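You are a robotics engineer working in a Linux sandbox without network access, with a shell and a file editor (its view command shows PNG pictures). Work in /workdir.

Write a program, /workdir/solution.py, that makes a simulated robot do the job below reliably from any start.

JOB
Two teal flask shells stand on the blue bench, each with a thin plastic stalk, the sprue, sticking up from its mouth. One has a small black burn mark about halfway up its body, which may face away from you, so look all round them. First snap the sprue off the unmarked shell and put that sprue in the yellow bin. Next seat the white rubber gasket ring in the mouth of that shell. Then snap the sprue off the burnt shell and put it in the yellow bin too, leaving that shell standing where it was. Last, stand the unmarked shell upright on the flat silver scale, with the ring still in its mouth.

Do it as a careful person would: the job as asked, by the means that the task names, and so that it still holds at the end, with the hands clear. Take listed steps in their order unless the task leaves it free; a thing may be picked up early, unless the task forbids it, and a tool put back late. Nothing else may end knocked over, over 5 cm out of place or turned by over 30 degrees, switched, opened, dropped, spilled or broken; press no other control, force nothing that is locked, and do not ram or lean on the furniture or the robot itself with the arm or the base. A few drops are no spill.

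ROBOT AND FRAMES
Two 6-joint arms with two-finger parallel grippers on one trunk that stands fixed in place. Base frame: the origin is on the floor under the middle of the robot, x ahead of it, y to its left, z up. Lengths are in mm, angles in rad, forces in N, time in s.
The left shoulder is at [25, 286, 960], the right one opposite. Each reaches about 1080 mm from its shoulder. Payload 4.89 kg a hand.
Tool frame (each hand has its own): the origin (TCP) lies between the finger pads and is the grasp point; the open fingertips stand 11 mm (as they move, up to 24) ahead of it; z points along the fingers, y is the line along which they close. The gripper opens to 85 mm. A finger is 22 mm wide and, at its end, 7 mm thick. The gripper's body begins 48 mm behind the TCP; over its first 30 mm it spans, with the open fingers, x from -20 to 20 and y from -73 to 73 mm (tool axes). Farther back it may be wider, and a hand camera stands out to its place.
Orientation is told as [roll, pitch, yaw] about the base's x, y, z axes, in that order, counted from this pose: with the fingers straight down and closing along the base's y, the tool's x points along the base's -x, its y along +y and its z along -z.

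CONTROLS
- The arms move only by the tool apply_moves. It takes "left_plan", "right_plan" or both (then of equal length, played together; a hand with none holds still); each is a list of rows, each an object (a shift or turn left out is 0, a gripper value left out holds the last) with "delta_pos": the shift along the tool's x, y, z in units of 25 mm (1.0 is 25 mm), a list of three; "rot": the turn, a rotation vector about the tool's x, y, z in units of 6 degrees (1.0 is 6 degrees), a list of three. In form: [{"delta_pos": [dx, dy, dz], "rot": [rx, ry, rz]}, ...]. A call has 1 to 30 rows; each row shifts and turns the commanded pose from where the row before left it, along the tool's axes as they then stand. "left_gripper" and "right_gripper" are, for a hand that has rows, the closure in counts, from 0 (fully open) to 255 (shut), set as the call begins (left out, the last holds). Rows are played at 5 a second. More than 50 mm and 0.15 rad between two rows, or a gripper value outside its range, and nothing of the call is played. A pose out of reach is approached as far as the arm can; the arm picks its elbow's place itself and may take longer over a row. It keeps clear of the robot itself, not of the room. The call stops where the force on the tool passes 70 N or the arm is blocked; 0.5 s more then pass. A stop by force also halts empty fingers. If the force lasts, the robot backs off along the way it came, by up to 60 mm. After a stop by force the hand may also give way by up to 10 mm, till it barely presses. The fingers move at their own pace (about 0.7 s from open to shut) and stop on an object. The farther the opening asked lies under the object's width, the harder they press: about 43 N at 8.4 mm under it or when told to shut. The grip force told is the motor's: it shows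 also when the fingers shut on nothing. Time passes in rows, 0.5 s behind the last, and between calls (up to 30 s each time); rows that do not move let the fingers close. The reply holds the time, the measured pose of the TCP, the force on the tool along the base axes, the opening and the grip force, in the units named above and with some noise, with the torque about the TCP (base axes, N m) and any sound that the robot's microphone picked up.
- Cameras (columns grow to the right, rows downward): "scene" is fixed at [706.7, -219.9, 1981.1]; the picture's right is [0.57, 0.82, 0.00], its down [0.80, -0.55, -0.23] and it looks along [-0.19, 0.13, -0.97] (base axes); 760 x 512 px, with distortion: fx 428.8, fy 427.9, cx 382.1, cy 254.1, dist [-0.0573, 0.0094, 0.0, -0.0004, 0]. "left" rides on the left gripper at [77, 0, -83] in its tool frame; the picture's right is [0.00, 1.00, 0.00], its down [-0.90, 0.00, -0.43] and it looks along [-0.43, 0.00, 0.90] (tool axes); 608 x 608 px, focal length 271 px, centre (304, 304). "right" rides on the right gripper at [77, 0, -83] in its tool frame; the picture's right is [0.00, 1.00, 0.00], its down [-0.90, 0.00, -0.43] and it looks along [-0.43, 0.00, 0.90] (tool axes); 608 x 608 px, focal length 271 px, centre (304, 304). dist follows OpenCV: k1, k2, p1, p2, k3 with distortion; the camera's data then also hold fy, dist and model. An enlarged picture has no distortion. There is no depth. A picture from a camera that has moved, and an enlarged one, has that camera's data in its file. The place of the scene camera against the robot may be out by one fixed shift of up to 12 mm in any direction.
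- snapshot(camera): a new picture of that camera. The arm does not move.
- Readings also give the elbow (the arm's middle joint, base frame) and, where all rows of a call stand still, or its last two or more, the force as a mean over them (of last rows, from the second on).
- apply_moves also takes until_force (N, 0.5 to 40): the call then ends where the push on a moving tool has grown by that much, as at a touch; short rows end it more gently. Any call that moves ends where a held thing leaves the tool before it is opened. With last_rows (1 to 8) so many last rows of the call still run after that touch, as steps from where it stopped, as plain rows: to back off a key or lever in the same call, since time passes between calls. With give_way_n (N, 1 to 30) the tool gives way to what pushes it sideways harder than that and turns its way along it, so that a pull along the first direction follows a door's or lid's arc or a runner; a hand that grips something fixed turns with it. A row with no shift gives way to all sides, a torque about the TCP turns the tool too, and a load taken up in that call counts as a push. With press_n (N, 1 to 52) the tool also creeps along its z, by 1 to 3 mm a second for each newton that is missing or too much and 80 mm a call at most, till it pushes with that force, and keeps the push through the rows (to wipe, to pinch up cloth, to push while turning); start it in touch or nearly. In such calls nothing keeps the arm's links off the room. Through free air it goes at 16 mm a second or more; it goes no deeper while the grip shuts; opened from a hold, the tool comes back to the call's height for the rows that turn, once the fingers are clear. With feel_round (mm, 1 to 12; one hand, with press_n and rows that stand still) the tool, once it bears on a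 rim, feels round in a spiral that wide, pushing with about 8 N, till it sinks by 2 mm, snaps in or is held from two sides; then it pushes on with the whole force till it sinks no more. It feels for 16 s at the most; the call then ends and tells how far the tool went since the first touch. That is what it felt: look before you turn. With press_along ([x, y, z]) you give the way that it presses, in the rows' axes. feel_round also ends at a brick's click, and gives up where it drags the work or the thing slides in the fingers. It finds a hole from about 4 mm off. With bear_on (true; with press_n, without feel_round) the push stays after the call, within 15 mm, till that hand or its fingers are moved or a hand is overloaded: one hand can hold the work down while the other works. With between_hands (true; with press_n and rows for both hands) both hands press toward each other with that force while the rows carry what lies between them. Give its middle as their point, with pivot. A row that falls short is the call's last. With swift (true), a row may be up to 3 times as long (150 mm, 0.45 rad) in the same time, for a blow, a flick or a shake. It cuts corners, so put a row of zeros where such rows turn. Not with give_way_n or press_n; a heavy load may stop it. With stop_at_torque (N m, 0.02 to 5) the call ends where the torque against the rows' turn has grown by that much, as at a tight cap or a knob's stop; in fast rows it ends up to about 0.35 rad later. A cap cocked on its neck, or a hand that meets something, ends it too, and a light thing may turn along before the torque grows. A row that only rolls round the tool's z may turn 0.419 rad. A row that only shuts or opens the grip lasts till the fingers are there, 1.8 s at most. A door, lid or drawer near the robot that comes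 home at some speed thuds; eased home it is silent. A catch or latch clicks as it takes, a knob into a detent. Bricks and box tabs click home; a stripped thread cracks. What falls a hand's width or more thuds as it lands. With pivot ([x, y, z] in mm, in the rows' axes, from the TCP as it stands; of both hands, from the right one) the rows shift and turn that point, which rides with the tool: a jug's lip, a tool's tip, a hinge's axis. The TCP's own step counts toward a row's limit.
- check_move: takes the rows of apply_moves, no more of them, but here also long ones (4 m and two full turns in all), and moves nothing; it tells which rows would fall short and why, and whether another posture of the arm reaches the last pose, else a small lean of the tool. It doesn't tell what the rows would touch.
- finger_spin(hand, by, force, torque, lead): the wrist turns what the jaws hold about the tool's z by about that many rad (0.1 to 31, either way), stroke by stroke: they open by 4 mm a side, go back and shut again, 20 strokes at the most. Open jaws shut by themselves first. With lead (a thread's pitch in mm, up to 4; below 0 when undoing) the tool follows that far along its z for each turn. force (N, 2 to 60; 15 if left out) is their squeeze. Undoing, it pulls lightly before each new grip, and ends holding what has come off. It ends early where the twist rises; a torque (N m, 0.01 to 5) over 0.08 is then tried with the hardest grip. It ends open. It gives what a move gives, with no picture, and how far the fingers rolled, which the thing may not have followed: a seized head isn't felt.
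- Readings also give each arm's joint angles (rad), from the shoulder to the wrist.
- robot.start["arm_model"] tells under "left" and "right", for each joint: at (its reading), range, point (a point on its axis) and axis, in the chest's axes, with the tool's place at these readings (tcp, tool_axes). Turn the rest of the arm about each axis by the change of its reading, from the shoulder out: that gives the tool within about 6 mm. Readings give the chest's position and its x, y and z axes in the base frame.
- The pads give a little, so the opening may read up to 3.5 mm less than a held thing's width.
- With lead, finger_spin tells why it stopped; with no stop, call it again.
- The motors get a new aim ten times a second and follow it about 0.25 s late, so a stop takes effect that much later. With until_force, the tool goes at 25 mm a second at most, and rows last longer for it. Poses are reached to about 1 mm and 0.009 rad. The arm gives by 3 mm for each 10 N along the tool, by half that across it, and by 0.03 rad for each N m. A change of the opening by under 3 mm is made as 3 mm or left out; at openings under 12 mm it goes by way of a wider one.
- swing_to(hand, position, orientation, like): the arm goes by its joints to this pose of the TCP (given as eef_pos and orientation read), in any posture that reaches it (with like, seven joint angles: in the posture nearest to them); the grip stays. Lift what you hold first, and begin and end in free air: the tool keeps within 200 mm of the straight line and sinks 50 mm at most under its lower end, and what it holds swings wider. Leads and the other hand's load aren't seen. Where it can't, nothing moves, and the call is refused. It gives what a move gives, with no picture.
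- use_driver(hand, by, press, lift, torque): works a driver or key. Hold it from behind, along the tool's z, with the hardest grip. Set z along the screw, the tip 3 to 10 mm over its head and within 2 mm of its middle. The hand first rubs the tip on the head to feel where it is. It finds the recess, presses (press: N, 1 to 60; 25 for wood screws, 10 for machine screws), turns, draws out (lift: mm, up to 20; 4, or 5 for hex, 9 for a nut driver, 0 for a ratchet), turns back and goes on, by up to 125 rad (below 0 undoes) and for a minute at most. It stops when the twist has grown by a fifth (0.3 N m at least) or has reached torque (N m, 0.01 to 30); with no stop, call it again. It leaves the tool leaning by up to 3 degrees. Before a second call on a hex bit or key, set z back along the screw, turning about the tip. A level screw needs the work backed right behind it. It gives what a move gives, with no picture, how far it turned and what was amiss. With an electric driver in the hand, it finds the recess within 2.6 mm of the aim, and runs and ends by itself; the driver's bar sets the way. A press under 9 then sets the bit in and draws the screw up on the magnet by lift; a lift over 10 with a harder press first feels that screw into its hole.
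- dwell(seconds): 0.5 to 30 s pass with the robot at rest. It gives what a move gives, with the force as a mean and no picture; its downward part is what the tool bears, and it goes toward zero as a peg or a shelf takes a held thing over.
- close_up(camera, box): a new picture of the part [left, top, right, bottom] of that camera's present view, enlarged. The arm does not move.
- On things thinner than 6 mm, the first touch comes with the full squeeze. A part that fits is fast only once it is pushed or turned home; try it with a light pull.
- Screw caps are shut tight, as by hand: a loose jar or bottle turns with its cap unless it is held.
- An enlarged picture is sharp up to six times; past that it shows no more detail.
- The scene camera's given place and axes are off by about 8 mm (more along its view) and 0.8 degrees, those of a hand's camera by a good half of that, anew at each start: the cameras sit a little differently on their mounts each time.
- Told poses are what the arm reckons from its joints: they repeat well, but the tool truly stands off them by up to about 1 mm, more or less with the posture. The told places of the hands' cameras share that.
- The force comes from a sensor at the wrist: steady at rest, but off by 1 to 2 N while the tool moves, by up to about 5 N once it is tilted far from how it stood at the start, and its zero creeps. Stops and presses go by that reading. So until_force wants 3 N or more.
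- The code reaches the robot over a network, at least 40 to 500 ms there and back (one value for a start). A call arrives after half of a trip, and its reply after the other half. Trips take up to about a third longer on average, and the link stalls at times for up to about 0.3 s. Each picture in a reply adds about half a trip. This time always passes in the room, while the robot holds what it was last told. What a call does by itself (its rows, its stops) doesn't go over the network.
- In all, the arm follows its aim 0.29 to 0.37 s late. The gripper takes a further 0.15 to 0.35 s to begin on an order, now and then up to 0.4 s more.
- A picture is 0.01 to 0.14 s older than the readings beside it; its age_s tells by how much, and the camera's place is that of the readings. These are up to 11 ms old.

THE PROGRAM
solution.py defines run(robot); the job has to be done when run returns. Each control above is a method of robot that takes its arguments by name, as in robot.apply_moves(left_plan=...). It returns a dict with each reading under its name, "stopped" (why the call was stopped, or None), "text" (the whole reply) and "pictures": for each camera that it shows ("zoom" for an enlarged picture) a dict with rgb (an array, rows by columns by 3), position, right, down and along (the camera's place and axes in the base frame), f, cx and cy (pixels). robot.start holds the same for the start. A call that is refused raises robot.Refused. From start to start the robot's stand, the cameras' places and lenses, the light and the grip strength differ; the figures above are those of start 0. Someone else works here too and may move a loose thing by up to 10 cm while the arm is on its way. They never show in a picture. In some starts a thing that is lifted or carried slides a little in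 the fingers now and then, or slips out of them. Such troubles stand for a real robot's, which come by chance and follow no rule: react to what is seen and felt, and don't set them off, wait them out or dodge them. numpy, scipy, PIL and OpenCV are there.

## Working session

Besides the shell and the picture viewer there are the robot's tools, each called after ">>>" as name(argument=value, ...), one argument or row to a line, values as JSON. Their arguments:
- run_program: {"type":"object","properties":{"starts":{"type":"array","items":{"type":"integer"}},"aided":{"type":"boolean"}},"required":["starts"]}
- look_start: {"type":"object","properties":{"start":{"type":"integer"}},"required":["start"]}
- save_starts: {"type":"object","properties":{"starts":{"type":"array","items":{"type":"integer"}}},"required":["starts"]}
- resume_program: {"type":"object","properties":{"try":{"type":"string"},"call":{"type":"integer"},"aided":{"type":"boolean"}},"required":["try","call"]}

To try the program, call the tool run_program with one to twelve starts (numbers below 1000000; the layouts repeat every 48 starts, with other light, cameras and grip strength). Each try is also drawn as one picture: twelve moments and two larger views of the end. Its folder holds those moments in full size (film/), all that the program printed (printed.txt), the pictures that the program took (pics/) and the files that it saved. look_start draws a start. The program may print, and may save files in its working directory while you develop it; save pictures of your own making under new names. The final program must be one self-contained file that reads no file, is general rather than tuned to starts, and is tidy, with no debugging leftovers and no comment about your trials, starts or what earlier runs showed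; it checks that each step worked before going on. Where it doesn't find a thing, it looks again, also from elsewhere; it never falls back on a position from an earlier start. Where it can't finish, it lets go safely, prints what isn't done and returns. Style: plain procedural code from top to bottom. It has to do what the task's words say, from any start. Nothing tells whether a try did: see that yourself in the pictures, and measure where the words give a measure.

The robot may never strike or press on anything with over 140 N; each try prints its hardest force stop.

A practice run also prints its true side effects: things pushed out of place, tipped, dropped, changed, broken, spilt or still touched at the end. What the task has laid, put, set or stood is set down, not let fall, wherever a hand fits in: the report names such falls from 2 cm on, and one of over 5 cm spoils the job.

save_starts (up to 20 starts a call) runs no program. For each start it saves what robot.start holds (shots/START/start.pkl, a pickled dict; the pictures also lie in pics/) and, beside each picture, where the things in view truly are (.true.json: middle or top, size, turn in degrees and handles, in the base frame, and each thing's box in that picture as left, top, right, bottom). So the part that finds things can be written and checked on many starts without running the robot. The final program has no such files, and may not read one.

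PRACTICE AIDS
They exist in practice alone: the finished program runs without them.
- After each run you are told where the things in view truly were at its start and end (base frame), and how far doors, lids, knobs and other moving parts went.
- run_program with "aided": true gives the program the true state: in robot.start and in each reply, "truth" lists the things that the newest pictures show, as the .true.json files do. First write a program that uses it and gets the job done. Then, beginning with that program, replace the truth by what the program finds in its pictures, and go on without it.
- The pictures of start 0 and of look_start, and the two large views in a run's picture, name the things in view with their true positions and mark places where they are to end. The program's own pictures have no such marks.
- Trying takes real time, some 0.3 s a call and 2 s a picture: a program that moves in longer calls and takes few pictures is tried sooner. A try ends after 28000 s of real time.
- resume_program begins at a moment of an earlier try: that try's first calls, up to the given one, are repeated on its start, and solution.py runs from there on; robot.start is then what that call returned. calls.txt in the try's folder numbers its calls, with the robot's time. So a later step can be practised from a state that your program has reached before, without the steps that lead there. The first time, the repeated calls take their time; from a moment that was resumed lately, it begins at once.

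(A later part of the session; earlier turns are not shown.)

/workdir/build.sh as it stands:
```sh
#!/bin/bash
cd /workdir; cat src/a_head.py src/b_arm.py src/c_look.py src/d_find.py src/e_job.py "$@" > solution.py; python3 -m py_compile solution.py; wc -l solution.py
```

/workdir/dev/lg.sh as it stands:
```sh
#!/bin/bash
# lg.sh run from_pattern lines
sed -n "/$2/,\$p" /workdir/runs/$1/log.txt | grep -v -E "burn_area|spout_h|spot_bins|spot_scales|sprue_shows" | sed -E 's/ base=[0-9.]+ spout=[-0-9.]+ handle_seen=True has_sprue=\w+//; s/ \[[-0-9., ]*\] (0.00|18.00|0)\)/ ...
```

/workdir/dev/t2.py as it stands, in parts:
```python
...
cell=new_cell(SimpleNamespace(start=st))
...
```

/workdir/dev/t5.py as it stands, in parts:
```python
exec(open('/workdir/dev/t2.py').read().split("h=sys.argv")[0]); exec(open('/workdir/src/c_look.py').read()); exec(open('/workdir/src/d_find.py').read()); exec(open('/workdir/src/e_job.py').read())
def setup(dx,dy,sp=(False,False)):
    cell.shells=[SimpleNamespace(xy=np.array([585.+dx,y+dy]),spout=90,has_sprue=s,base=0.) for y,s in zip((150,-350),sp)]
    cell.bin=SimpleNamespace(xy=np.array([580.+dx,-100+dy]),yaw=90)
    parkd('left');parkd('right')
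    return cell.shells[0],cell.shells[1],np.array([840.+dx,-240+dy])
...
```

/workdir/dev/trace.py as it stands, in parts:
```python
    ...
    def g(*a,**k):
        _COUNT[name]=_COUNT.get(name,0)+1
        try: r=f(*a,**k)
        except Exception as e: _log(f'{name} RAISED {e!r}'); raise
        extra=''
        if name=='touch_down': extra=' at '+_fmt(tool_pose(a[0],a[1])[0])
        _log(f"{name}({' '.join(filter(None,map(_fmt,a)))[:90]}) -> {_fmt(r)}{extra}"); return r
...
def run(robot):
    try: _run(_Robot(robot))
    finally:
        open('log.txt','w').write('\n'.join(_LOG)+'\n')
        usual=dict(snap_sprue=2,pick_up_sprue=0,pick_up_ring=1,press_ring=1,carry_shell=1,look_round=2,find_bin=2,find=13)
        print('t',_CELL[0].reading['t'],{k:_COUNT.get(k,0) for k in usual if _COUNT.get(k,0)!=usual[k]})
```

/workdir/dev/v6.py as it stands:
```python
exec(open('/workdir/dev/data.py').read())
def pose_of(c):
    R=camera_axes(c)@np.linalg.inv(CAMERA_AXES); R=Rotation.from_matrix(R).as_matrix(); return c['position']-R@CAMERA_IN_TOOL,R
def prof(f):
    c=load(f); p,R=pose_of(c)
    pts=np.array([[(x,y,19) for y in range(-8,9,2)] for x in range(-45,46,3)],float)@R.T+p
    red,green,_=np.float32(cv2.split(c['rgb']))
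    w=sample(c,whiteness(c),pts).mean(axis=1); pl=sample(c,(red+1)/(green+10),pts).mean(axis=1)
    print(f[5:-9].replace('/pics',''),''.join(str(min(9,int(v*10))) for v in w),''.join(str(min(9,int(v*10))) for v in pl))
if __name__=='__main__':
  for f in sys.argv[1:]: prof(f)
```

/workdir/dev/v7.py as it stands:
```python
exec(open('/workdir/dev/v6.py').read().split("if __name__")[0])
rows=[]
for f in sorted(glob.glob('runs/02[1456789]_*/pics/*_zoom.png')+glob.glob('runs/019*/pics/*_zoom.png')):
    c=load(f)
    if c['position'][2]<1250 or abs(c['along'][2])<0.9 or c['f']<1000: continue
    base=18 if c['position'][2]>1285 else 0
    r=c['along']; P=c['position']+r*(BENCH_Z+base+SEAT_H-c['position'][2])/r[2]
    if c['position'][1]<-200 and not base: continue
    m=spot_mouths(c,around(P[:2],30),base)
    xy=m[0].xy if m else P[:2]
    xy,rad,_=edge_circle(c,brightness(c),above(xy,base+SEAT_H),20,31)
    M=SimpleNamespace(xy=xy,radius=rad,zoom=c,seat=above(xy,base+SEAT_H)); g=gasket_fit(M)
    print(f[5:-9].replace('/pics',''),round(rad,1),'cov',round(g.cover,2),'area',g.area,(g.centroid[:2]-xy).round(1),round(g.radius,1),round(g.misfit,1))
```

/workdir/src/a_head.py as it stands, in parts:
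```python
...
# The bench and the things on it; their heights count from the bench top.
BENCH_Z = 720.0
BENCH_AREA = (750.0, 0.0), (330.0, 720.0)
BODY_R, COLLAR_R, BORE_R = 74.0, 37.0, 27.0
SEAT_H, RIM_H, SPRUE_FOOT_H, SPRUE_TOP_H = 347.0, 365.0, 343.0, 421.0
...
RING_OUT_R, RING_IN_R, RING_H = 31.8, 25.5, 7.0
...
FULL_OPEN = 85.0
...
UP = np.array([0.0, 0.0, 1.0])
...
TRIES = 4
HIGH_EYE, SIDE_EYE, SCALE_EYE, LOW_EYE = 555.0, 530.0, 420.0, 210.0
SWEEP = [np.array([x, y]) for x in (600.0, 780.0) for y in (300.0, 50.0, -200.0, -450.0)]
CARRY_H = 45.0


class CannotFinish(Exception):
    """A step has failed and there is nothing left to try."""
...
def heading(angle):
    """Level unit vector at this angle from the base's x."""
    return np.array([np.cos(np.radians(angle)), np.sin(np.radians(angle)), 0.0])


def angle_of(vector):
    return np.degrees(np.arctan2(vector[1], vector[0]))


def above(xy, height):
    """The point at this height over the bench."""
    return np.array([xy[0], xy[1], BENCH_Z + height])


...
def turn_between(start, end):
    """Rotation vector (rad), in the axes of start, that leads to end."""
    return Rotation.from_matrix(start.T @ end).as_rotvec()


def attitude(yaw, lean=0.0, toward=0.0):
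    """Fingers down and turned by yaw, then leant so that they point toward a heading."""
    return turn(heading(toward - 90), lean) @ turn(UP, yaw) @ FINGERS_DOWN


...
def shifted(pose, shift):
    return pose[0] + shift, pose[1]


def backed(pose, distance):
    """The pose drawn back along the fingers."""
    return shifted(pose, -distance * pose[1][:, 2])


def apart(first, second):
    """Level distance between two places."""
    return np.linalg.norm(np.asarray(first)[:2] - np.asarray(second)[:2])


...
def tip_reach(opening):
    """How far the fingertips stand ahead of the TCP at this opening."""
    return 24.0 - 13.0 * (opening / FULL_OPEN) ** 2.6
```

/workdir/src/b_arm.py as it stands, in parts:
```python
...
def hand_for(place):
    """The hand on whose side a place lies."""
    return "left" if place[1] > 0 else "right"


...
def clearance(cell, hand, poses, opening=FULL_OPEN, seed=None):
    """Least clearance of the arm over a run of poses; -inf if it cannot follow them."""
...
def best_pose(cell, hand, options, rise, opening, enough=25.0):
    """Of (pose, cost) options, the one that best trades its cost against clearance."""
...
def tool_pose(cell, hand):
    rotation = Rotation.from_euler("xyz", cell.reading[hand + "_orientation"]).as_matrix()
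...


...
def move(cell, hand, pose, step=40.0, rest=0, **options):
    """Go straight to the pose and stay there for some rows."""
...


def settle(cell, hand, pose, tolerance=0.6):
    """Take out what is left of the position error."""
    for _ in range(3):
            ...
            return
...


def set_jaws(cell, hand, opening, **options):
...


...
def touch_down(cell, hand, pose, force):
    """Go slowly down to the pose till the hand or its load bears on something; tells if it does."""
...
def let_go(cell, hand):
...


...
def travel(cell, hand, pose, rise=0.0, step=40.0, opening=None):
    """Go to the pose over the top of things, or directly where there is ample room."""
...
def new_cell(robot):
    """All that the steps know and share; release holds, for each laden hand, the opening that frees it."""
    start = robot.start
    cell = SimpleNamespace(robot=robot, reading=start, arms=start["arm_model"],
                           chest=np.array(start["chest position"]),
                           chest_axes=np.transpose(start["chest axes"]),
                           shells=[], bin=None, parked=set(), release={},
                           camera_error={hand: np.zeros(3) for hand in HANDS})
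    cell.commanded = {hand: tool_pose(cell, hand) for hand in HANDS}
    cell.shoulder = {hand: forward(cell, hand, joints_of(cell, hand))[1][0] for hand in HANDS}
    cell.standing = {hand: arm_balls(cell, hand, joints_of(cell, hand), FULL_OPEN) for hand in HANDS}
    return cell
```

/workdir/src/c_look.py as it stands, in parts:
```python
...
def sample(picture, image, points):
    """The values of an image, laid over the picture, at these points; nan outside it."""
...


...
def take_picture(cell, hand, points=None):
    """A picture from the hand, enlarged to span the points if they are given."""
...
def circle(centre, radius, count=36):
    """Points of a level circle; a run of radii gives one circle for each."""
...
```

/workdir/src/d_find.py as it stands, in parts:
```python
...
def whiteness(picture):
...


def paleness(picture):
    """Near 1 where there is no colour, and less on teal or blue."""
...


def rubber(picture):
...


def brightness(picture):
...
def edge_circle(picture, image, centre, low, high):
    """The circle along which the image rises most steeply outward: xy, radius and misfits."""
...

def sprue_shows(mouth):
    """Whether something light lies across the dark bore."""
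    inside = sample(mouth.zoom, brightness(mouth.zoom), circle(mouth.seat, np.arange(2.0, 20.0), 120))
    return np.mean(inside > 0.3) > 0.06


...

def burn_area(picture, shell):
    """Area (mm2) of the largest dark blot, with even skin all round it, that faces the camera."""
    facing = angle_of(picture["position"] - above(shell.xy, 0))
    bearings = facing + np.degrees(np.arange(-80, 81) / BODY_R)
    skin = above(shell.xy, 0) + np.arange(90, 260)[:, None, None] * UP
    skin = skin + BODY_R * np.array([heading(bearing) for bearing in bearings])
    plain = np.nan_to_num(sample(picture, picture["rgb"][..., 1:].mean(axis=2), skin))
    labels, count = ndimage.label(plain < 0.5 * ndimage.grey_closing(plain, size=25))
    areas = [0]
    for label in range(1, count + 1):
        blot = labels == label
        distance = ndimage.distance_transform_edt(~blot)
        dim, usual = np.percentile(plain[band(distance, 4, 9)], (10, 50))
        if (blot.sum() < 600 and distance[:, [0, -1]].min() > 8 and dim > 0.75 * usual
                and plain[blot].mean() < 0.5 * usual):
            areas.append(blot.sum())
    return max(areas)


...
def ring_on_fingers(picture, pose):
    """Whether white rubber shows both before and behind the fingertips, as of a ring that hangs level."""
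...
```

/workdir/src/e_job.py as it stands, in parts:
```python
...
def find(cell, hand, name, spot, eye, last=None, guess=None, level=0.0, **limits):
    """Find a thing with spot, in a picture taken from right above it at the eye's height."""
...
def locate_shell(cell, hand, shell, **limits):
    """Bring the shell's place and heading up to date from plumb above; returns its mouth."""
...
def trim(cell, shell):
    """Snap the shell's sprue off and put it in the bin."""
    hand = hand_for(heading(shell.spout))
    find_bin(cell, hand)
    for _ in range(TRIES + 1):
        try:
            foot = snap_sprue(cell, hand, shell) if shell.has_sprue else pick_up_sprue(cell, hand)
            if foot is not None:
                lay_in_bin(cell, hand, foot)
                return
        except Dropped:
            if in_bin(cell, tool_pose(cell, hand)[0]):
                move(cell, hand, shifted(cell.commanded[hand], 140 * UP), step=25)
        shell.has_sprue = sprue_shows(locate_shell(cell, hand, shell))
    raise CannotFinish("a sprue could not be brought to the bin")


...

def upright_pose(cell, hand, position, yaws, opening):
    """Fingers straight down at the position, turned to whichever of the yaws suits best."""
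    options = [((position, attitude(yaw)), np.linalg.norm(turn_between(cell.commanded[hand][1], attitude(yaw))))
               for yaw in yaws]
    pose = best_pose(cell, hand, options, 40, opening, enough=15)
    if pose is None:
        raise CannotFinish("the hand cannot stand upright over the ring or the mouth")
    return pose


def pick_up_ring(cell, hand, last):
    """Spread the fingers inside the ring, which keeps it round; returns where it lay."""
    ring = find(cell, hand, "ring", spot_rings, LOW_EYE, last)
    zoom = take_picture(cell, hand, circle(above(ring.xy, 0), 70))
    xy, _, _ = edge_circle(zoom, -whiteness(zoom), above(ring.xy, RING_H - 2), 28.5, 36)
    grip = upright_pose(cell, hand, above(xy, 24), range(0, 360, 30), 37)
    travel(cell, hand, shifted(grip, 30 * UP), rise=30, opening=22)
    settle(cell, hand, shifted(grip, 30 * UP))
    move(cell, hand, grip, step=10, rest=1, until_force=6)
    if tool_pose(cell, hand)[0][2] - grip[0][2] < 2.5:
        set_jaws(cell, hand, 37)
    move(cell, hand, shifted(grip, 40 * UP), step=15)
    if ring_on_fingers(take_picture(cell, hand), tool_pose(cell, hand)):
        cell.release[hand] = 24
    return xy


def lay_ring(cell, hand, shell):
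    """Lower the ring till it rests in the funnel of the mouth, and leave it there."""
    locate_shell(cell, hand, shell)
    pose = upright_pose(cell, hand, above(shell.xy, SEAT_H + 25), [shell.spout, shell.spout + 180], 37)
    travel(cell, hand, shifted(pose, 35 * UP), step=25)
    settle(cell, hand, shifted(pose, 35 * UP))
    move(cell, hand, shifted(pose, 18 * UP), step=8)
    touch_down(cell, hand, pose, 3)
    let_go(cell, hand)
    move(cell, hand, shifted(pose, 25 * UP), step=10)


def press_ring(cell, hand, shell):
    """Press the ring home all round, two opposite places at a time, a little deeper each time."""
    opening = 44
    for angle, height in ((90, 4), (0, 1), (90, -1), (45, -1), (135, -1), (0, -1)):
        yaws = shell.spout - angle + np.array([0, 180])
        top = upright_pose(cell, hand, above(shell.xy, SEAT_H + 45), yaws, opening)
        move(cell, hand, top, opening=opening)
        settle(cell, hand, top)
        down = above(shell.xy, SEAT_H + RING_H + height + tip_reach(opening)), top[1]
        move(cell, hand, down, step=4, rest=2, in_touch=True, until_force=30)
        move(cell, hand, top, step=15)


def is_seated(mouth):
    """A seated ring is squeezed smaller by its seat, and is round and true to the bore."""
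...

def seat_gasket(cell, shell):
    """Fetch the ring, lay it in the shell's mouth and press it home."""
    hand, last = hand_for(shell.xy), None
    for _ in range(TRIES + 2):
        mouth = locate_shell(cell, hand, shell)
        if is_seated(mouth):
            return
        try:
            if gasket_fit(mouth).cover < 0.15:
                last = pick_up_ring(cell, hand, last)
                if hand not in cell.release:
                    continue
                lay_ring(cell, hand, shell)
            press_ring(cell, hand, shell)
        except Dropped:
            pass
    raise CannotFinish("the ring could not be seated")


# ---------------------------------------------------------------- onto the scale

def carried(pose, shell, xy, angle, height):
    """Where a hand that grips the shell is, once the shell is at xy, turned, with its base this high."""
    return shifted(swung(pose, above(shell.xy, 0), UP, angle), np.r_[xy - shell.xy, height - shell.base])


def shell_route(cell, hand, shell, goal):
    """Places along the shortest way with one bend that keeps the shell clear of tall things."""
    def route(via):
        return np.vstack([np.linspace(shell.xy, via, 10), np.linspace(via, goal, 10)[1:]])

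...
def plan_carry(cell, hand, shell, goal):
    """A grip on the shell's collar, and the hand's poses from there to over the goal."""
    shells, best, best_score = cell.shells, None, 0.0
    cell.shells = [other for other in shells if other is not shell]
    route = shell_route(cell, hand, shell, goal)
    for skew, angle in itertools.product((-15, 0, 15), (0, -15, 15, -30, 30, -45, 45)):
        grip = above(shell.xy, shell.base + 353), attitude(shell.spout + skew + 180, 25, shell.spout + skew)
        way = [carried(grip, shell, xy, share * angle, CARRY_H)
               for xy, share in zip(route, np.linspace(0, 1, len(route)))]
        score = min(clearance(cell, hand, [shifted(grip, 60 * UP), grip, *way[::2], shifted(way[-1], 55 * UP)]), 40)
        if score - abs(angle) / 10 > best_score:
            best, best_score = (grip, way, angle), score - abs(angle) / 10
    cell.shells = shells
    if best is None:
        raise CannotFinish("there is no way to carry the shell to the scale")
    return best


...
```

```bash
cd /workdir; sed -i "s|r=c\['along'\]; P=|H,W=c['rgb'].shape[:2]; r=camera_axes(c)@[(W/2-c['cx'])/c['f'],(H/2-c['cy'])/c['f'],1]; P=|; s|abs(c\['along'\]\[2\])<0.9 or c\['f'\]<1000|c['f']<900|; s|    m=spot_mouths|    if np.linalg.norm(P[:2]-c['position'][:2])>40: continue\n    m=spot_mouths|" dev/v7.py; python3 dev/v7.py > /tmp/o; awk '$4>0 || $6>30' /tmp/o; wc -l /tmp/o
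```

```text
019_start0/005 26.1 cov 0.0 area 110 [ -7.7 -25.4] 28.6 1.6
019_start0/010 26.1 cov 0.0 area 257 [-4.6  7.4] 28.6 1.5
019_start0/108 26.1 cov 0.0 area 198 [-2.1  8.6] 28.5 1.5
019_start0/149 25.0 cov 1.0 area 1180 [-0.3  3.6] 29.7 0.2
019_start0/159 24.4 cov 0.02 area 597 [-2.  -4.7] 34.9 8.0
019_start0/192 26.4 cov 1.0 area 1046 [ 0.  -0.2] 31.5 0.2
019_start0/211 27.1 cov 1.0 area 1432 [ 2.5 -4.5] 32.7 1.0
021_start11/005 27.7 cov 0.0 area 113 [-2.4 -6.4] 30.3 2.2
021_start11/088 27.8 cov 0.0 area 153 [-1.1  4.8] 29.3 1.4
021_start11/104 27.8 cov 0.0 area 149 [-1.4  5. ] 29.3 1.5
021_start12/005 26.5 cov 0.0 area 84 [-3.1 -6.2] 28.9 2.4
021_start12/010 26.4 cov 0.0 area 112 [-3.6  2.8] 29.0 1.7
021_start12/095 26.4 cov 0.0 area 132 [-2.4  8.3] 29.0 1.9
021_start12/113 26.4 cov 0.0 area 157 [-2.8  8.8] 29.0 2.4
021_start12/125 26.4 cov 0.0 area 134 [-2.   5.2] 28.9 2.4
021_start12/165 25.0 cov 1.0 area 1022 [-0.2 -1.1] 29.9 0.2
021_start12/181 24.9 cov 0.0 area 106 [ -3.2 -18.6] 27.2 8.5
021_start12/213 26.2 cov 1.0 area 1107 [ 0.2 -0.2] 31.6 0.1
021_start12/236 26.2 cov 1.0 area 1272 [ 0.1 -0.3] 31.6 0.2
021_start13/005 28.0 cov 0.0 area 55 [ -2.4 -30.9] 30.3 3.9
021_start13/010 28.1 cov 0.0 area 111 [-1.5  1.6] 30.5 3.4
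021_start13/093 27.9 cov 0.0 area 137 [-3.3  6.6] 29.4 3.5
021_start13/110 27.8 cov 0.0 area 122 [-3.1  4.5] 30.3 2.2
021_start13/148 27.9 cov 0.0 area 117 [-4.3 -2.2] 30.7 2.9
021_start13/160 27.9 cov 0.0 area 140 [-3.3  7.3] 30.2 3.3
021_start13/199 28.0 cov 0.0 area 167 [-2.8  9.5] 30.7 3.6
021_start14/005 26.1 cov 0.0 area 115 [ -4.6 -25.2] 28.7 1.4
021_start14/010 26.2 cov 0.0 area 322 [-4.4  7.8] 28.6 1.4
021_start14/087 26.1 cov 0.0 area 175 [-3.  6.] 28.6 0.9
021_start14/102 26.1 cov 0.0 area 180 [-2.   6.1] 28.6 1.4
021_start14/143 24.9 cov 1.0 area 980 [-0.3 -1.6] 29.6 0.2
021_start14/159 24.7 cov 0.0 area 244 [ -5.3 -14.8] 35.2 1.8
021_start14/191 26.7 cov 1.0 area 1038 [ 0.2 -0.2] 32.0 0.3
021_start14/214 26.4 cov 1.0 area 1186 [-0.3 -1.4] 32.0 0.5
021_start16/010 26.8 cov 0.0 area 294 [-5.5 11. ] 29.3 2.6
021_start16/091 26.7 cov 0.0 area 179 [-2.8  6.3] 27.9 1.7
021_start16/109 26.7 cov 0.0 area 189 [-2.   6.2] 28.0 1.3
021_start16/143 25.6 cov 1.0 area 1060 [-0.4  1.8] 30.5 0.2
021_start16/154 25.2 cov 0.0 area 371 [ 0.7 -2.3] 36.1 8.7
021_start16/187 25.0 cov 1.0 area 874 [ 0.3 -0. ] 29.6 0.2
021_start16/214 25.1 cov 1.0 area 909 [ 0.7 -0.9] 29.6 0.2
021_start17/005 27.8 cov 0.0 area 152 [-3.3 -5.9] 30.1 1.9
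021_start17/010 27.7 cov 0.0 area 206 [-4.   2.2] 30.5 1.7
021_start17/096 27.8 cov 0.0 area 314 [ 0.2 12.9] 30.6 2.3
021_start17/113 27.8 cov 0.0 area 169 [-2.3  2.5] 30.5 2.2
021_start17/157 26.6 cov 1.0 area 1257 [-0.2  1. ] 31.8 0.3
021_start17/168 27.8 cov 0.0 area 847 [ -2.7 -13. ] 28.3 8.4
021_start17/200 25.6 cov 1.0 area 863 [ 0.7 -0. ] 30.4 0.2
021_start8/005 29.0 cov 0.0 area 64 [  0.6 -36.1] 26.8 3.9
021_start8/010 26.9 cov 0.0 area 322 [-3.5  0.7] 29.5 2.7
021_start8/090 26.8 cov 0.0 area 197 [-1.9  6.3] 28.2 1.4
021_start8/107 26.8 cov 0.0 area 265 [-0.6 13.3] 29.3 2.5
021_start8/152 25.7 cov 1.0 area 1123 [-0.3  1.1] 30.7 0.2
021_start8/166 25.1 cov 0.0 area 217 [-4.7 -5.7] 35.8 8.9
021_start8/198 25.8 cov 1.0 area 892 [ 0.1 -0.2] 30.6 0.3
021_start9/005 26.9 cov 0.0 area 125 [-4.2 -1. ] 29.5 2.1
021_start9/010 29.0 cov 0.0 area 118 [ 0.  -1.3] 27.7 3.1
021_start9/086 26.9 cov 0.0 area 154 [-2.4  5.2] 29.4 2.6
021_start9/104 26.9 cov 0.0 area 139 [-2.2  4.4] 29.4 2.0
021_start9/154 25.5 cov 1.0 area 1142 [-0.4  0.9] 30.4 0.3
021_start9/164 25.2 cov 0.0 area 255 [ -4.4 -21.7] 35.9 7.9
021_start9/198 26.1 cov 1.0 area 1057 [ 0.  -1.6] 31.3 0.2
021_start9/223 26.1 cov 1.0 area 1857 [ 0.4 -3. ] 31.3 0.2
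024_start11/121 27.6 cov 0.31 area 900 [ 4.9 15. ] 32.3 4.4
024_start11/136 27.7 cov 0.21 area 915 [ 5.3 14.7] 28.7 3.9
024_start11/150 27.7 cov 0.17 area 995 [ 3.8 13.6] 29.1 3.2
024_start11/183 27.8 cov 0.0 area 105 [-3.2 -7.9] 29.2 1.6
025_start11/120 27.7 cov 0.3 area 902 [ 5.1 14.6] 32.1 5.3
68 /tmp/o
```

```bash
cd /workdir; python3 - <<'E'
p='src/d_find.py'; s=open(p).read()
a=s.index('def sprue_shows'); b=s.index('def burn_area')
s=s[:a]+'''def across_bore(mouth):
    """The middle of anything light that lies across the dark bore, or None."""
    points = circle(mouth.seat, np.arange(2.0, 21.0), 120)
    light = sample(mouth.zoom, brightness(mouth.zoom), points) > 0.3
    return points[light].mean(axis=0) if light.mean() > 0.05 else None


def gasket_fit(mouth):
    """The share of the seat that white rubber covers, and that rubber's outer circle."""
    top = mouth.seat + RING_H * UP
    cover = np.mean(sample(mouth.zoom, rubber(mouth.zoom), circle(top, 28.5, 90)) > 0.5)
    xy, radius, misfit = edge_circle(mouth.zoom, -paleness(mouth.zoom), top, 26, 37)
    return SimpleNamespace(cover=cover, xy=xy, radius=radius, misfit=np.percentile(np.abs(misfit), 80))


'''+s[b:]
open(p,'w').write(s)

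p='src/e_job.py'; s=open(p).read()
s=s.replace("shell.has_sprue = sprue_shows(locate_shell(cell, hand, shell))","shell.has_sprue = across_bore(locate_shell(cell, hand, shell)) is not None")
a=s.index('def upright_pose'); b=s.index('def press_ring')
s=s[:a]+'''def upright_pose(cell, hand, position, yaws, opening):
    """Fingers straight down at the position, turned to whichever of the yaws suits best; or None."""
    options = [((position, attitude(yaw)), np.linalg.norm(turn_between(cell.commanded[hand][1], attitude(yaw))))
               for yaw in yaws]
    return best_pose(cell, hand, options, 40, opening, enough=15)


def mouth_pose(cell, hand, shell, height, yaw):
    """Fingers straight down over the mouth, with the TCP this high over the seat."""
    pose = upright_pose(cell, hand, above(shell.xy, SEAT_H + height), [yaw, yaw + 180], RING_SPREAD)
    if pose is None:
        raise CannotFinish("the hand cannot stand upright over the mouth")
    return pose


def take_ring(cell, hand, grip):
    """Reach into the ring, spread the fingers, which keeps it round, and lift it."""
    top = shifted(grip, 35 * UP)
    travel(cell, hand, top, rise=30, opening=18)
    settle(cell, hand, top)
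    move(cell, hand, grip, step=10, rest=1, until_force=6)
    if tool_pose(cell, hand)[0][2] - grip[0][2] < 2.5:
        for opening in (32, RING_SPREAD):
            set_jaws(cell, hand, opening, in_touch=True)
        move(cell, hand, shifted(grip, -5 * UP), step=2, rest=1, until_force=6)
        cell.release[hand] = 22
    move(cell, hand, top, step=10)


def put_ring_down(cell, hand, xy):
    """Leave whatever the spread fingers still hold on the bench."""
    pose = upright_pose(cell, hand, above(xy, 24), range(0, 360, 30), RING_SPREAD)
    if pose is None:
        raise CannotFinish("there is no room to put the ring down")
    travel(cell, hand, shifted(pose, 35 * UP), rise=30, step=25)
    touch_down(cell, hand, pose, 5)
    let_go(cell, hand)
    move(cell, hand, shifted(pose, 35 * UP), step=10)


def drag_ring(cell, hand, xy):
    """Hook the ring with shut, leaning fingers and draw it to where the hand can stand upright."""
    for distance, lean, toward in itertools.product((50, 90, 130), (20, 35), range(0, 360, 30)):
        hook = backed((above(xy, 5), attitude(toward + 180, lean, toward)), tip_reach(0))
        goal = above(xy, 24) - (distance - 15) * heading(toward)
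        end = shifted(hook, -distance * heading(toward))
        if (goal[0] > BENCH_FRONT + 45 and clearance(cell, hand, [backed(hook, 60), hook, end], 0) > 8
                and upright_pose(cell, hand, goal, range(0, 360, 90), FULL_OPEN) is not None):
            travel(cell, hand, backed(hook, 60), rise=30, opening=0)
            move(cell, hand, hook, step=10, until_force=6)
            move(cell, hand, end, step=10, until_force=10)
            move(cell, hand, backed(cell.commanded[hand], 60), step=15)
            return goal[:2]
    raise CannotFinish("the ring lies where the hand cannot reach it")


def pick_up_ring(cell, hand, last):
    """One try at taking the ring from the bench; returns the place where it lay."""
    ring = find(cell, hand, "ring", spot_rings, LOW_EYE, last)
    zoom = take_picture(cell, hand, circle(above(ring.xy, 0), 70))
    xy, _, _ = edge_circle(zoom, -whiteness(zoom), above(ring.xy, RING_H - 2), 28.5, 36)
    grip = upright_pose(cell, hand, above(xy, 24), range(0, 360, 30), RING_SPREAD)
    if grip is None:
        return drag_ring(cell, hand, xy)
    take_ring(cell, hand, grip)
    return xy


def holds_ring(cell, hand):
    return hand in cell.release and ring_on_fingers(take_picture(cell, hand), tool_pose(cell, hand))


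def lay_ring(cell, hand, shell):
    """Lower the ring till it rests in the funnel of the mouth; it is let go only if it does."""
    locate_shell(cell, hand, shell)
    pose = mouth_pose(cell, hand, shell, 25, shell.spout)
    top = shifted(pose, 35 * UP)
    travel(cell, hand, top, step=25)
    settle(cell, hand, top)
    if holds_ring(cell, hand):
        move(cell, hand, shifted(pose, 22 * UP), step=8)
        if touch_down(cell, hand, pose, 3) and tool_pose(cell, hand)[0][2] < top[0][2] - 18:
            let_go(cell, hand)
        move(cell, hand, top, step=10)


'''+s[b:]
s=s.replace('''        yaws = shell.spout - angle + np.array([0, 180])
        top = upright_pose(cell, hand, above(shell.xy, SEAT_H + 45), yaws, opening)
        move(cell, hand, top, opening=opening)
''','''        top = mouth_pose(cell, hand, shell, 45, shell.spout - angle)
        move(cell, hand, top, opening=opening)
''')
a=s.index('def seat_gasket'); b=s.index('# ---------------------------------------------------------------- onto the scale')
s=s[:a]+'''def seat_gasket(cell, shell):
    """Lay the ring in the shell's mouth and press it home; one that lies askew is taken out again."""
    hand, place = hand_for(shell.xy), None
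    for _ in range(3 * TRIES):
        axis = shell.xy
        mouth = locate_shell(cell, hand, shell)
        if is_seated(mouth):
            return
        cover, low_side = gasket_fit(mouth).cover, across_bore(mouth)
        in_mouth = cover > 0.15 or low_side is not None
        if in_mouth and apart(axis, shell.xy) < 10:
            shell.xy = axis
        try:
            if not in_mouth:
                place = pick_up_ring(cell, hand, place)
                if holds_ring(cell, hand):
                    lay_ring(cell, hand, shell)
            elif cover > 0.7 and low_side is None:
                press_ring(cell, hand, shell)
            else:
                slope = shell.spout if low_side is None else angle_of(low_side[:2] - shell.xy)
                take_ring(cell, hand, mouth_pose(cell, hand, shell, 23, slope))
            if hand in cell.release:
                put_ring_down(cell, hand, place)
        except Dropped:
            pass
    raise CannotFinish("the ring could not be seated")


'''+s[b:]
s=s.replace('''    for skew, angle in itertools.product((-15, 0, 15), (0, -15, 15, -30, 30, -45, 45)):
        grip = above(shell.xy, shell.base + 353), attitude(shell.spout + skew + 180, 25, shell.spout + skew)
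''','''    for lean, skew, angle in itertools.product((25, 35, 45), (-15, 0, 15), range(-60, 61, 15)):
        cost, toward = (abs(angle) + lean) / 10, shell.spout + skew
        if 40 - cost <= best_score:
            continue
        grip = above(shell.xy, shell.base + 353), attitude(toward + 180, lean, toward)
''')
s=s.replace('''        if score - abs(angle) / 10 > best_score:
            best, best_score = (grip, way, angle), score - abs(angle) / 10''','''        if score - cost > best_score:
            best, best_score = (grip, way, angle), score - cost''')
open(p,'w').write(s)

p='src/a_head.py'; s=open(p).read()
s=s.replace("BENCH_Z = 720.0\n","BENCH_Z, BENCH_FRONT = 720.0, 500.0\n").replace("CARRY_H = 45.0\n","CARRY_H, RING_SPREAD = 45.0, 41.0\n")
open(p,'w').write(s)
p='dev/trace.py'; s=open(p).read()
s=s.replace('sprue_shows','across_bore take_ring put_ring_down drag_ring')
s=s.replace("pick_up_ring=1,","pick_up_ring=1,take_ring=1,put_ring_down=0,drag_ring=0,").replace("find=13","find=14")
open(p,'w').write(s)
E
sed -i 's/|sprue_shows//' dev/lg.sh; ./build.sh dev/trace.py
cat > dev/t7.py <<'E'
exec(open('/workdir/dev/t5.py').read().split("if __name__")[0])
for dx,dy in ((0,0),(0,50),(50,0),(50,50),(50,100)):
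  out=[]
  for sh in ((0,0),(100,0),(0,100),(70,70),(-10,60)):
    A,B,goal=setup(dx,dy); A.xy=A.xy+sh; t=time.time()
    try: g,w,a=plan_carry(cell,'right',A,goal); out.append((round(np.degrees(np.arccos(-g[1][2,2]))),a,round(time.time()-t,1)))
    except CannotFinish: out.append(None)
  print(dx,dy,out)
E
python3 dev/t7.py
```

```text
1304 solution.py
0 0 [(25, 0, 2.7), (25, 0, 1.5), (25, 0, 1.7), (25, 0, 1.5), (25, 0, 1.4)]
0 50 [(25, 0, 1.3), (25, 0, 1.0), (25, 0, 1.8), (25, 0, 1.6), (25, 0, 1.5)]
50 0 [(35, 0, 1.3), (35, 0, 1.1), (35, 0, 1.7), (35, 0, 1.5), (35, 0, 1.5)]
50 50 [(35, 0, 1.7), (35, 0, 1.2), (35, 0, 1.8), (35, 0, 1.7), (35, 0, 1.6)]
50 100 [(45, 0, 1.7), (45, 0, 1.3), (45, 0, 2.3), (45, 0, 2.6), (35, 0, 2.0)]
```

```bash
cd /workdir; python3 - <<'E'
p='src/e_job.py'; s=open(p).read()
s=s.replace("cost, toward = (abs(angle) + lean) / 10, shell.spout + skew","cost, toward = abs(angle) / 10 + 0.4 * (lean - 25), shell.spout + skew")
s=s.replace('''def put_ring_down(cell, hand, xy):
    """Leave whatever the spread fingers still hold on the bench."""
    pose = upright_pose(cell, hand, above(xy, 24), range(0, 360, 30), RING_SPREAD)''','''def put_ring_down(cell, hand):
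    """Leave whatever the spread fingers still hold where the ring was taken from."""
    pose = upright_pose(cell, hand, above(cell.ring_place, 24), range(0, 360, 30), RING_SPREAD)''')
s=s.replace('''def pick_up_ring(cell, hand, last):
    """One try at taking the ring from the bench; returns the place where it lay."""
    ring = find(cell, hand, "ring", spot_rings, LOW_EYE, last)''','''def pick_up_ring(cell, hand):
    """One try at taking the ring from the bench."""
    ring = find(cell, hand, "ring", spot_rings, LOW_EYE, cell.ring_place)''')
s=s.replace('''    if grip is None:
        return drag_ring(cell, hand, xy)
    take_ring(cell, hand, grip)
    return xy
''','''    if grip is None:
        cell.ring_place = drag_ring(cell, hand, xy)
    else:
        cell.ring_place = xy
        take_ring(cell, hand, grip)
''')
s=s.replace("hand, place = hand_for(shell.xy), None","hand = hand_for(shell.xy)").replace("place = pick_up_ring(cell, hand, place)","pick_up_ring(cell, hand)").replace("put_ring_down(cell, hand, place)","put_ring_down(cell, hand)")
open(p,'w').write(s)
p='src/b_arm.py'; s=open(p).read()
s=s.replace("shells=[], bin=None, parked","shells=[], bin=None, ring_place=None, parked")
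open(p,'w').write(s)
E
./build.sh dev/trace.py
```

```text
1305 solution.py
```

>>> run_program(
  starts=[8,11,13,17,18,19],
  aided=true,
)

```text
start 8: the program ran to its end; ended at 395 s after 191 calls; force stops 0; side effects: none; picture: runs/026_start8/film.png
truly, at the start (base frame, mm): untrimmed flask shell middle [635.0, 226.0, 903.0], turned -90.0 degrees; sprue middle [635.0, 250.0, 1102.0], turned -90.0 degrees; sample bin middle [630.0, 0.0, 782.0], turned 0.0 degrees; gasket ring middle [700.0, 450.0, 723.0]; shell top [635.0, 250.0, 1067.0], turned -90.0 degrees; flask shell with a black burn mark middle [635.0, -274.0, 903.0], turned -90.0 degrees; sprue middle [635.0, -250.0, 1102.0], turned -90.0 degrees; bench scale middle [890.0, -140.0, 729.0], turned -90.0 degrees
truly, at the end (base frame, mm): untrimmed flask shell middle [882.0, -163.0, 921.0], turned -106.0 degrees; sprue middle [596.0, -14.0, 727.0], turned 171.0 degrees; sample bin middle [630.0, 0.0, 782.0], turned 0.0 degrees; gasket ring middle [888.0, -139.0, 1089.0]; shell top [888.0, -139.0, 1085.0], turned -106.0 degrees; flask shell with a black burn mark middle [635.0, -275.0, 903.0], turned -90.0 degrees; sprue middle [615.0, 9.0, 732.0], turned 111.0 degrees; bench scale middle [890.0, -140.0, 729.0], turned -90.0 degrees
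truly, parts that move: power switch of the foil press turns from 0 (shut) to 90 (open) degrees: 90 at the start, 90 to 90 on the way, 90 at the end; bench scale tare button slides from 0 (shut) to 2 (open) mm: -0 at the start, -0 to -0 on the way, -0 at the end; air valve of the foil press turns from 90 (shut) to 0 (open) degrees: 0 at the start, 0 to 0 on the way, 0 at the end; stamp button of the foil press slides from 0 (shut) to 6 (open) mm: -0 at the start, -0 to -0 on the way, -0 at the end; dwell switch of the foil press turns from 0 (shut) to 90 (open) degrees: 0 at the start, 0 to 0 on the way, 0 at the end; stop button of the foil press slides from 0 (shut) to 6 (open) mm: -0 at the start, -0 to -0 on the way, -0 at the end; heat switch of the foil press turns from 0 (shut) to 90 (open) degrees: 90 at the start, 90 to 90 on the way, 90 at the end
The job is done.
t 395.3 {}

start 11: the program ran to its end; ended at 372 s after 189 calls; force stops 0; side effects: none; picture: runs/026_start11/film.png
truly, at the start (base frame, mm): untrimmed flask shell middle [585.0, 176.0, 903.0], turned -90.0 degrees; sprue middle [585.0, 200.0, 1102.0], turned -90.0 degrees; sample bin middle [580.0, -50.0, 782.0], turned 0.0 degrees; gasket ring middle [650.0, 400.0, 723.0]; shell top [585.0, 200.0, 1067.0], turned -90.0 degrees; flask shell with a black burn mark middle [585.0, -324.0, 903.0], turned -90.0 degrees; sprue middle [585.0, -300.0, 1102.0], turned -90.0 degrees; bench scale middle [840.0, -190.0, 729.0], turned -90.0 degrees
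truly, at the end (base frame, mm): untrimmed flask shell middle [840.0, -215.0, 921.0], turned -90.0 degrees; sprue middle [545.0, -66.0, 727.0], turned 177.0 degrees; sample bin middle [580.0, -50.0, 782.0], turned 0.0 degrees; gasket ring middle [840.0, -191.0, 1090.0]; shell top [840.0, -191.0, 1085.0], turned -90.0 degrees; flask shell with a black burn mark middle [585.0, -324.0, 903.0], turned -90.0 degrees; sprue middle [557.0, -44.0, 733.0], turned 141.0 degrees; bench scale middle [840.0, -190.0, 729.0], turned -90.0 degrees
truly, parts that move: power switch of the foil press turns from 0 (shut) to 90 (open) degrees: 90 at the start, 90 to 90 on the way, 90 at the end; air valve of the foil press turns from 90 (shut) to 0 (open) degrees: 0 at the start, 0 to 0 on the way, 0 at the end; stamp button of the foil press slides from 0 (shut) to 6 (open) mm: -0 at the start, -0 to -0 on the way, -0 at the end; dwell switch of the foil press turns from 0 (shut) to 90 (open) degrees: 0 at the start, 0 to 0 on the way, 0 at the end; stop button of the foil press slides from 0 (shut) to 6 (open) mm: -0 at the start, -0 to -0 on the way, -0 at the end; bench scale tare button slides from 0 (shut) to 2 (open) mm: -0 at the start, -0 to -0 on the way, -0 at the end; heat switch of the foil press turns from 0 (shut) to 90 (open) degrees: 90 at the start, 90 to 90 on the way, 90 at the end; heated die of the foil press slides from 0 (shut) to 56 (open) mm: -0 at the start, -0 to -0 on the way, -0 at the end
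The job is done.
t 372.4 {}

start 13: the program ran to its end; ended at 441 s after 213 calls; force stops 0; side effects: none; picture: runs/026_start13/film.png
truly, at the start (base frame, mm): untrimmed flask shell middle [635.0, 226.0, 903.0], turned -90.0 degrees; sprue middle [635.0, 250.0, 1102.0], turned -90.0 degrees; sample bin middle [630.0, 0.0, 782.0], turned 0.0 degrees; gasket ring middle [700.0, 450.0, 723.0]; shell top [635.0, 250.0, 1067.0], turned -90.0 degrees; flask shell with a black burn mark middle [635.0, -274.0, 903.0], turned -90.0 degrees; sprue middle [635.0, -250.0, 1102.0], turned -90.0 degrees; bench scale middle [890.0, -140.0, 729.0], turned -90.0 degrees
truly, at the end (base frame, mm): untrimmed flask shell middle [880.0, -163.0, 921.0], turned -106.0 degrees; sprue middle [599.0, -16.0, 727.0], turned 173.0 degrees; sample bin middle [630.0, 0.0, 782.0], turned 0.0 degrees; gasket ring middle [887.0, -140.0, 1090.0]; shell top [887.0, -140.0, 1085.0], turned -106.0 degrees; flask shell with a black burn mark middle [634.0, -274.0, 903.0], turned -90.0 degrees; sprue middle [610.0, 7.0, 734.0], turned 139.0 degrees; bench scale middle [890.0, -140.0, 729.0], turned -90.0 degrees
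truly, parts that move: power switch of the foil press turns from 0 (shut) to 90 (open) degrees: 90 at the start, 90 to 90 on the way, 90 at the end; air valve of the foil press turns from 90 (shut) to 0 (open) degrees: 0 at the start, 0 to 0 on the way, 0 at the end; bench scale tare button slides from 0 (shut) to 2 (open) mm: -0 at the start, -0 to -0 on the way, -0 at the end; stamp button of the foil press slides from 0 (shut) to 6 (open) mm: -0 at the start, -0 to -0 on the way, -0 at the end; dwell switch of the foil press turns from 0 (shut) to 90 (open) degrees: 0 at the start, 0 to 0 on the way, 0 at the end; stop button of the foil press slides from 0 (shut) to 6 (open) mm: -0 at the start, -0 to -0 on the way, -0 at the end; heat switch of the foil press turns from 0 (shut) to 90 (open) degrees: 90 at the start, 90 to 90 on the way, 90 at the end
c 182 ['stopped in row 6 (right hand): the held thing left the tool; the commanded pose is now the measured one']
The job is done.
t 440.9 {'carry_shell': 2, 'find': 15}

start 17: the program ran to its end; ended at 394 s after 198 calls; force stops 0; side effects: none; picture: runs/026_start17/film.png
truly, at the start (base frame, mm): untrimmed flask shell middle [635.0, 176.0, 903.0], turned -90.0 degrees; sprue middle [635.0, 200.0, 1102.0], turned -90.0 degrees; sample bin middle [630.0, -50.0, 782.0], turned 0.0 degrees; gasket ring middle [700.0, 400.0, 723.0]; shell top [635.0, 200.0, 1067.0], turned -90.0 degrees; flask shell with a black burn mark middle [635.0, -324.0, 903.0], turned -90.0 degrees; sprue middle [635.0, -300.0, 1102.0], turned -90.0 degrees; bench scale middle [890.0, -190.0, 729.0], turned -90.0 degrees
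truly, at the end (base frame, mm): untrimmed flask shell middle [888.0, -215.0, 921.0], turned -90.0 degrees; sprue middle [596.0, -67.0, 727.0], turned 173.0 degrees; sample bin middle [630.0, -50.0, 782.0], turned 0.0 degrees; gasket ring middle [888.0, -191.0, 1089.0]; shell top [889.0, -190.0, 1085.0], turned -90.0 degrees; flask shell with a black burn mark middle [635.0, -324.0, 903.0], turned -90.0 degrees; sprue middle [608.0, -31.0, 733.0], turned 110.0 degrees; bench scale middle [890.0, -190.0, 729.0], turned -90.0 degrees
truly, parts that move: power switch of the foil press turns from 0 (shut) to 90 (open) degrees: 90 at the start, 90 to 90 on the way, 90 at the end; air valve of the foil press turns from 90 (shut) to 0 (open) degrees: 0 at the start, 0 to 0 on the way, 0 at the end; bench scale tare button slides from 0 (shut) to 2 (open) mm: -0 at the start, -0 to -0 on the way, -0 at the end; stamp button of the foil press slides from 0 (shut) to 6 (open) mm: -0 at the start, -0 to -0 on the way, -0 at the end; dwell switch of the foil press turns from 0 (shut) to 90 (open) degrees: 0 at the start, 0 to 0 on the way, 0 at the end; stop button of the foil press slides from 0 (shut) to 6 (open) mm: -0 at the start, -0 to -0 on the way, -0 at the end; heat switch of the foil press turns from 0 (shut) to 90 (open) degrees: 90 at the start, 90 to 90 on the way, 90 at the end
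The job is done.
t 393.7 {}

start 18: the program ran to its end; ended at 396 s after 189 calls; force stops 0; side effects: none; picture: runs/026_start18/film.png
truly, at the start (base frame, mm): untrimmed flask shell middle [635.0, 226.0, 903.0], turned -90.0 degrees; sprue middle [635.0, 250.0, 1102.0], turned -90.0 degrees; sample bin middle [630.0, 0.0, 782.0], turned 0.0 degrees; gasket ring middle [700.0, 450.0, 723.0]; shell top [635.0, 250.0, 1067.0], turned -90.0 degrees; flask shell with a black burn mark middle [635.0, -274.0, 903.0], turned -90.0 degrees; sprue middle [635.0, -250.0, 1102.0], turned -90.0 degrees; bench scale middle [890.0, -140.0, 729.0], turned -90.0 degrees
truly, at the end (base frame, mm): untrimmed flask shell middle [887.0, -158.0, 921.0], turned -91.0 degrees; sprue middle [597.0, -18.0, 727.0], turned 175.0 degrees; sample bin middle [630.0, 0.0, 782.0], turned 0.0 degrees; gasket ring middle [888.0, -134.0, 1089.0]; shell top [888.0, -134.0, 1085.0], turned -91.0 degrees; flask shell with a black burn mark middle [635.0, -274.0, 903.0], turned -90.0 degrees; sprue middle [611.0, 17.0, 733.0], turned 117.0 degrees; bench scale middle [890.0, -140.0, 729.0], turned -90.0 degrees
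truly, parts that move: power switch of the foil press turns from 0 (shut) to 90 (open) degrees: 90 at the start, 90 to 90 on the way, 90 at the end; air valve of the foil press turns from 90 (shut) to 0 (open) degrees: 0 at the start, 0 to 0 on the way, 0 at the end; bench scale tare button slides from 0 (shut) to 2 (open) mm: -0 at the start, -0 to -0 on the way, -0 at the end; stamp button of the foil press slides from 0 (shut) to 6 (open) mm: -0 at the start, -0 to -0 on the way, -0 at the end; dwell switch of the foil press turns from 0 (shut) to 90 (open) degrees: 0 at the start, 0 to 0 on the way, 0 at the end; stop button of the foil press slides from 0 (shut) to 6 (open) mm: -0 at the start, -0 to -0 on the way, -0 at the end; heat switch of the foil press turns from 0 (shut) to 90 (open) degrees: 90 at the start, 90 to 90 on the way, 90 at the end
The job is done.
t 396.1 {}

start 19: the program ran to its end; ended at 401 s after 204 calls; force stops 0; side effects: none; picture: runs/026_start19/film.png
truly, at the start (base frame, mm): untrimmed flask shell middle [635.0, 126.0, 903.0], turned -90.0 degrees; sprue middle [635.0, 150.0, 1102.0], turned -90.0 degrees; sample bin middle [630.0, -100.0, 782.0], turned 0.0 degrees; gasket ring middle [700.0, 350.0, 723.0]; shell top [635.0, 150.0, 1067.0], turned -90.0 degrees; flask shell with a black burn mark middle [635.0, -374.0, 903.0], turned -90.0 degrees; sprue middle [635.0, -350.0, 1102.0], turned -90.0 degrees; bench scale middle [890.0, -240.0, 729.0], turned -90.0 degrees
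truly, at the end (base frame, mm): untrimmed flask shell middle [885.0, -263.0, 921.0], turned -105.0 degrees; sprue middle [599.0, -118.0, 727.0], turned 178.0 degrees; sample bin middle [630.0, -100.0, 782.0], turned 0.0 degrees; gasket ring middle [891.0, -239.0, 1089.0]; shell top [891.0, -239.0, 1085.0], turned -105.0 degrees; flask shell with a black burn mark middle [635.0, -374.0, 903.0], turned -90.0 degrees; sprue middle [610.0, -59.0, 727.0], turned 85.0 degrees; bench scale middle [890.0, -240.0, 729.0], turned -90.0 degrees
truly, parts that move: power switch of the foil press turns from 0 (shut) to 90 (open) degrees: 90 at the start, 90 to 90 on the way, 90 at the end; air valve of the foil press turns from 90 (shut) to 0 (open) degrees: 0 at the start, 0 to 0 on the way, 0 at the end; bench scale tare button slides from 0 (shut) to 2 (open) mm: -0 at the start, -0 to -0 on the way, -0 at the end; stamp button of the foil press slides from 0 (shut) to 6 (open) mm: -0 at the start, -0 to -0 on the way, -0 at the end; dwell switch of the foil press turns from 0 (shut) to 90 (open) degrees: 0 at the start, 0 to 0 on the way, 0 at the end; stop button of the foil press slides from 0 (shut) to 6 (open) mm: -0 at the start, -0 to -0 on the way, -0 at the end; heat switch of the foil press turns from 0 (shut) to 90 (open) degrees: 90 at the start, 90 to 90 on the way, 90 at the end; heated die of the foil press slides from 0 (shut) to 56 (open) mm: -0 at the start, -0 to -0 on the way, -0 at the end
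The job is done.
t 400.6 {}
```

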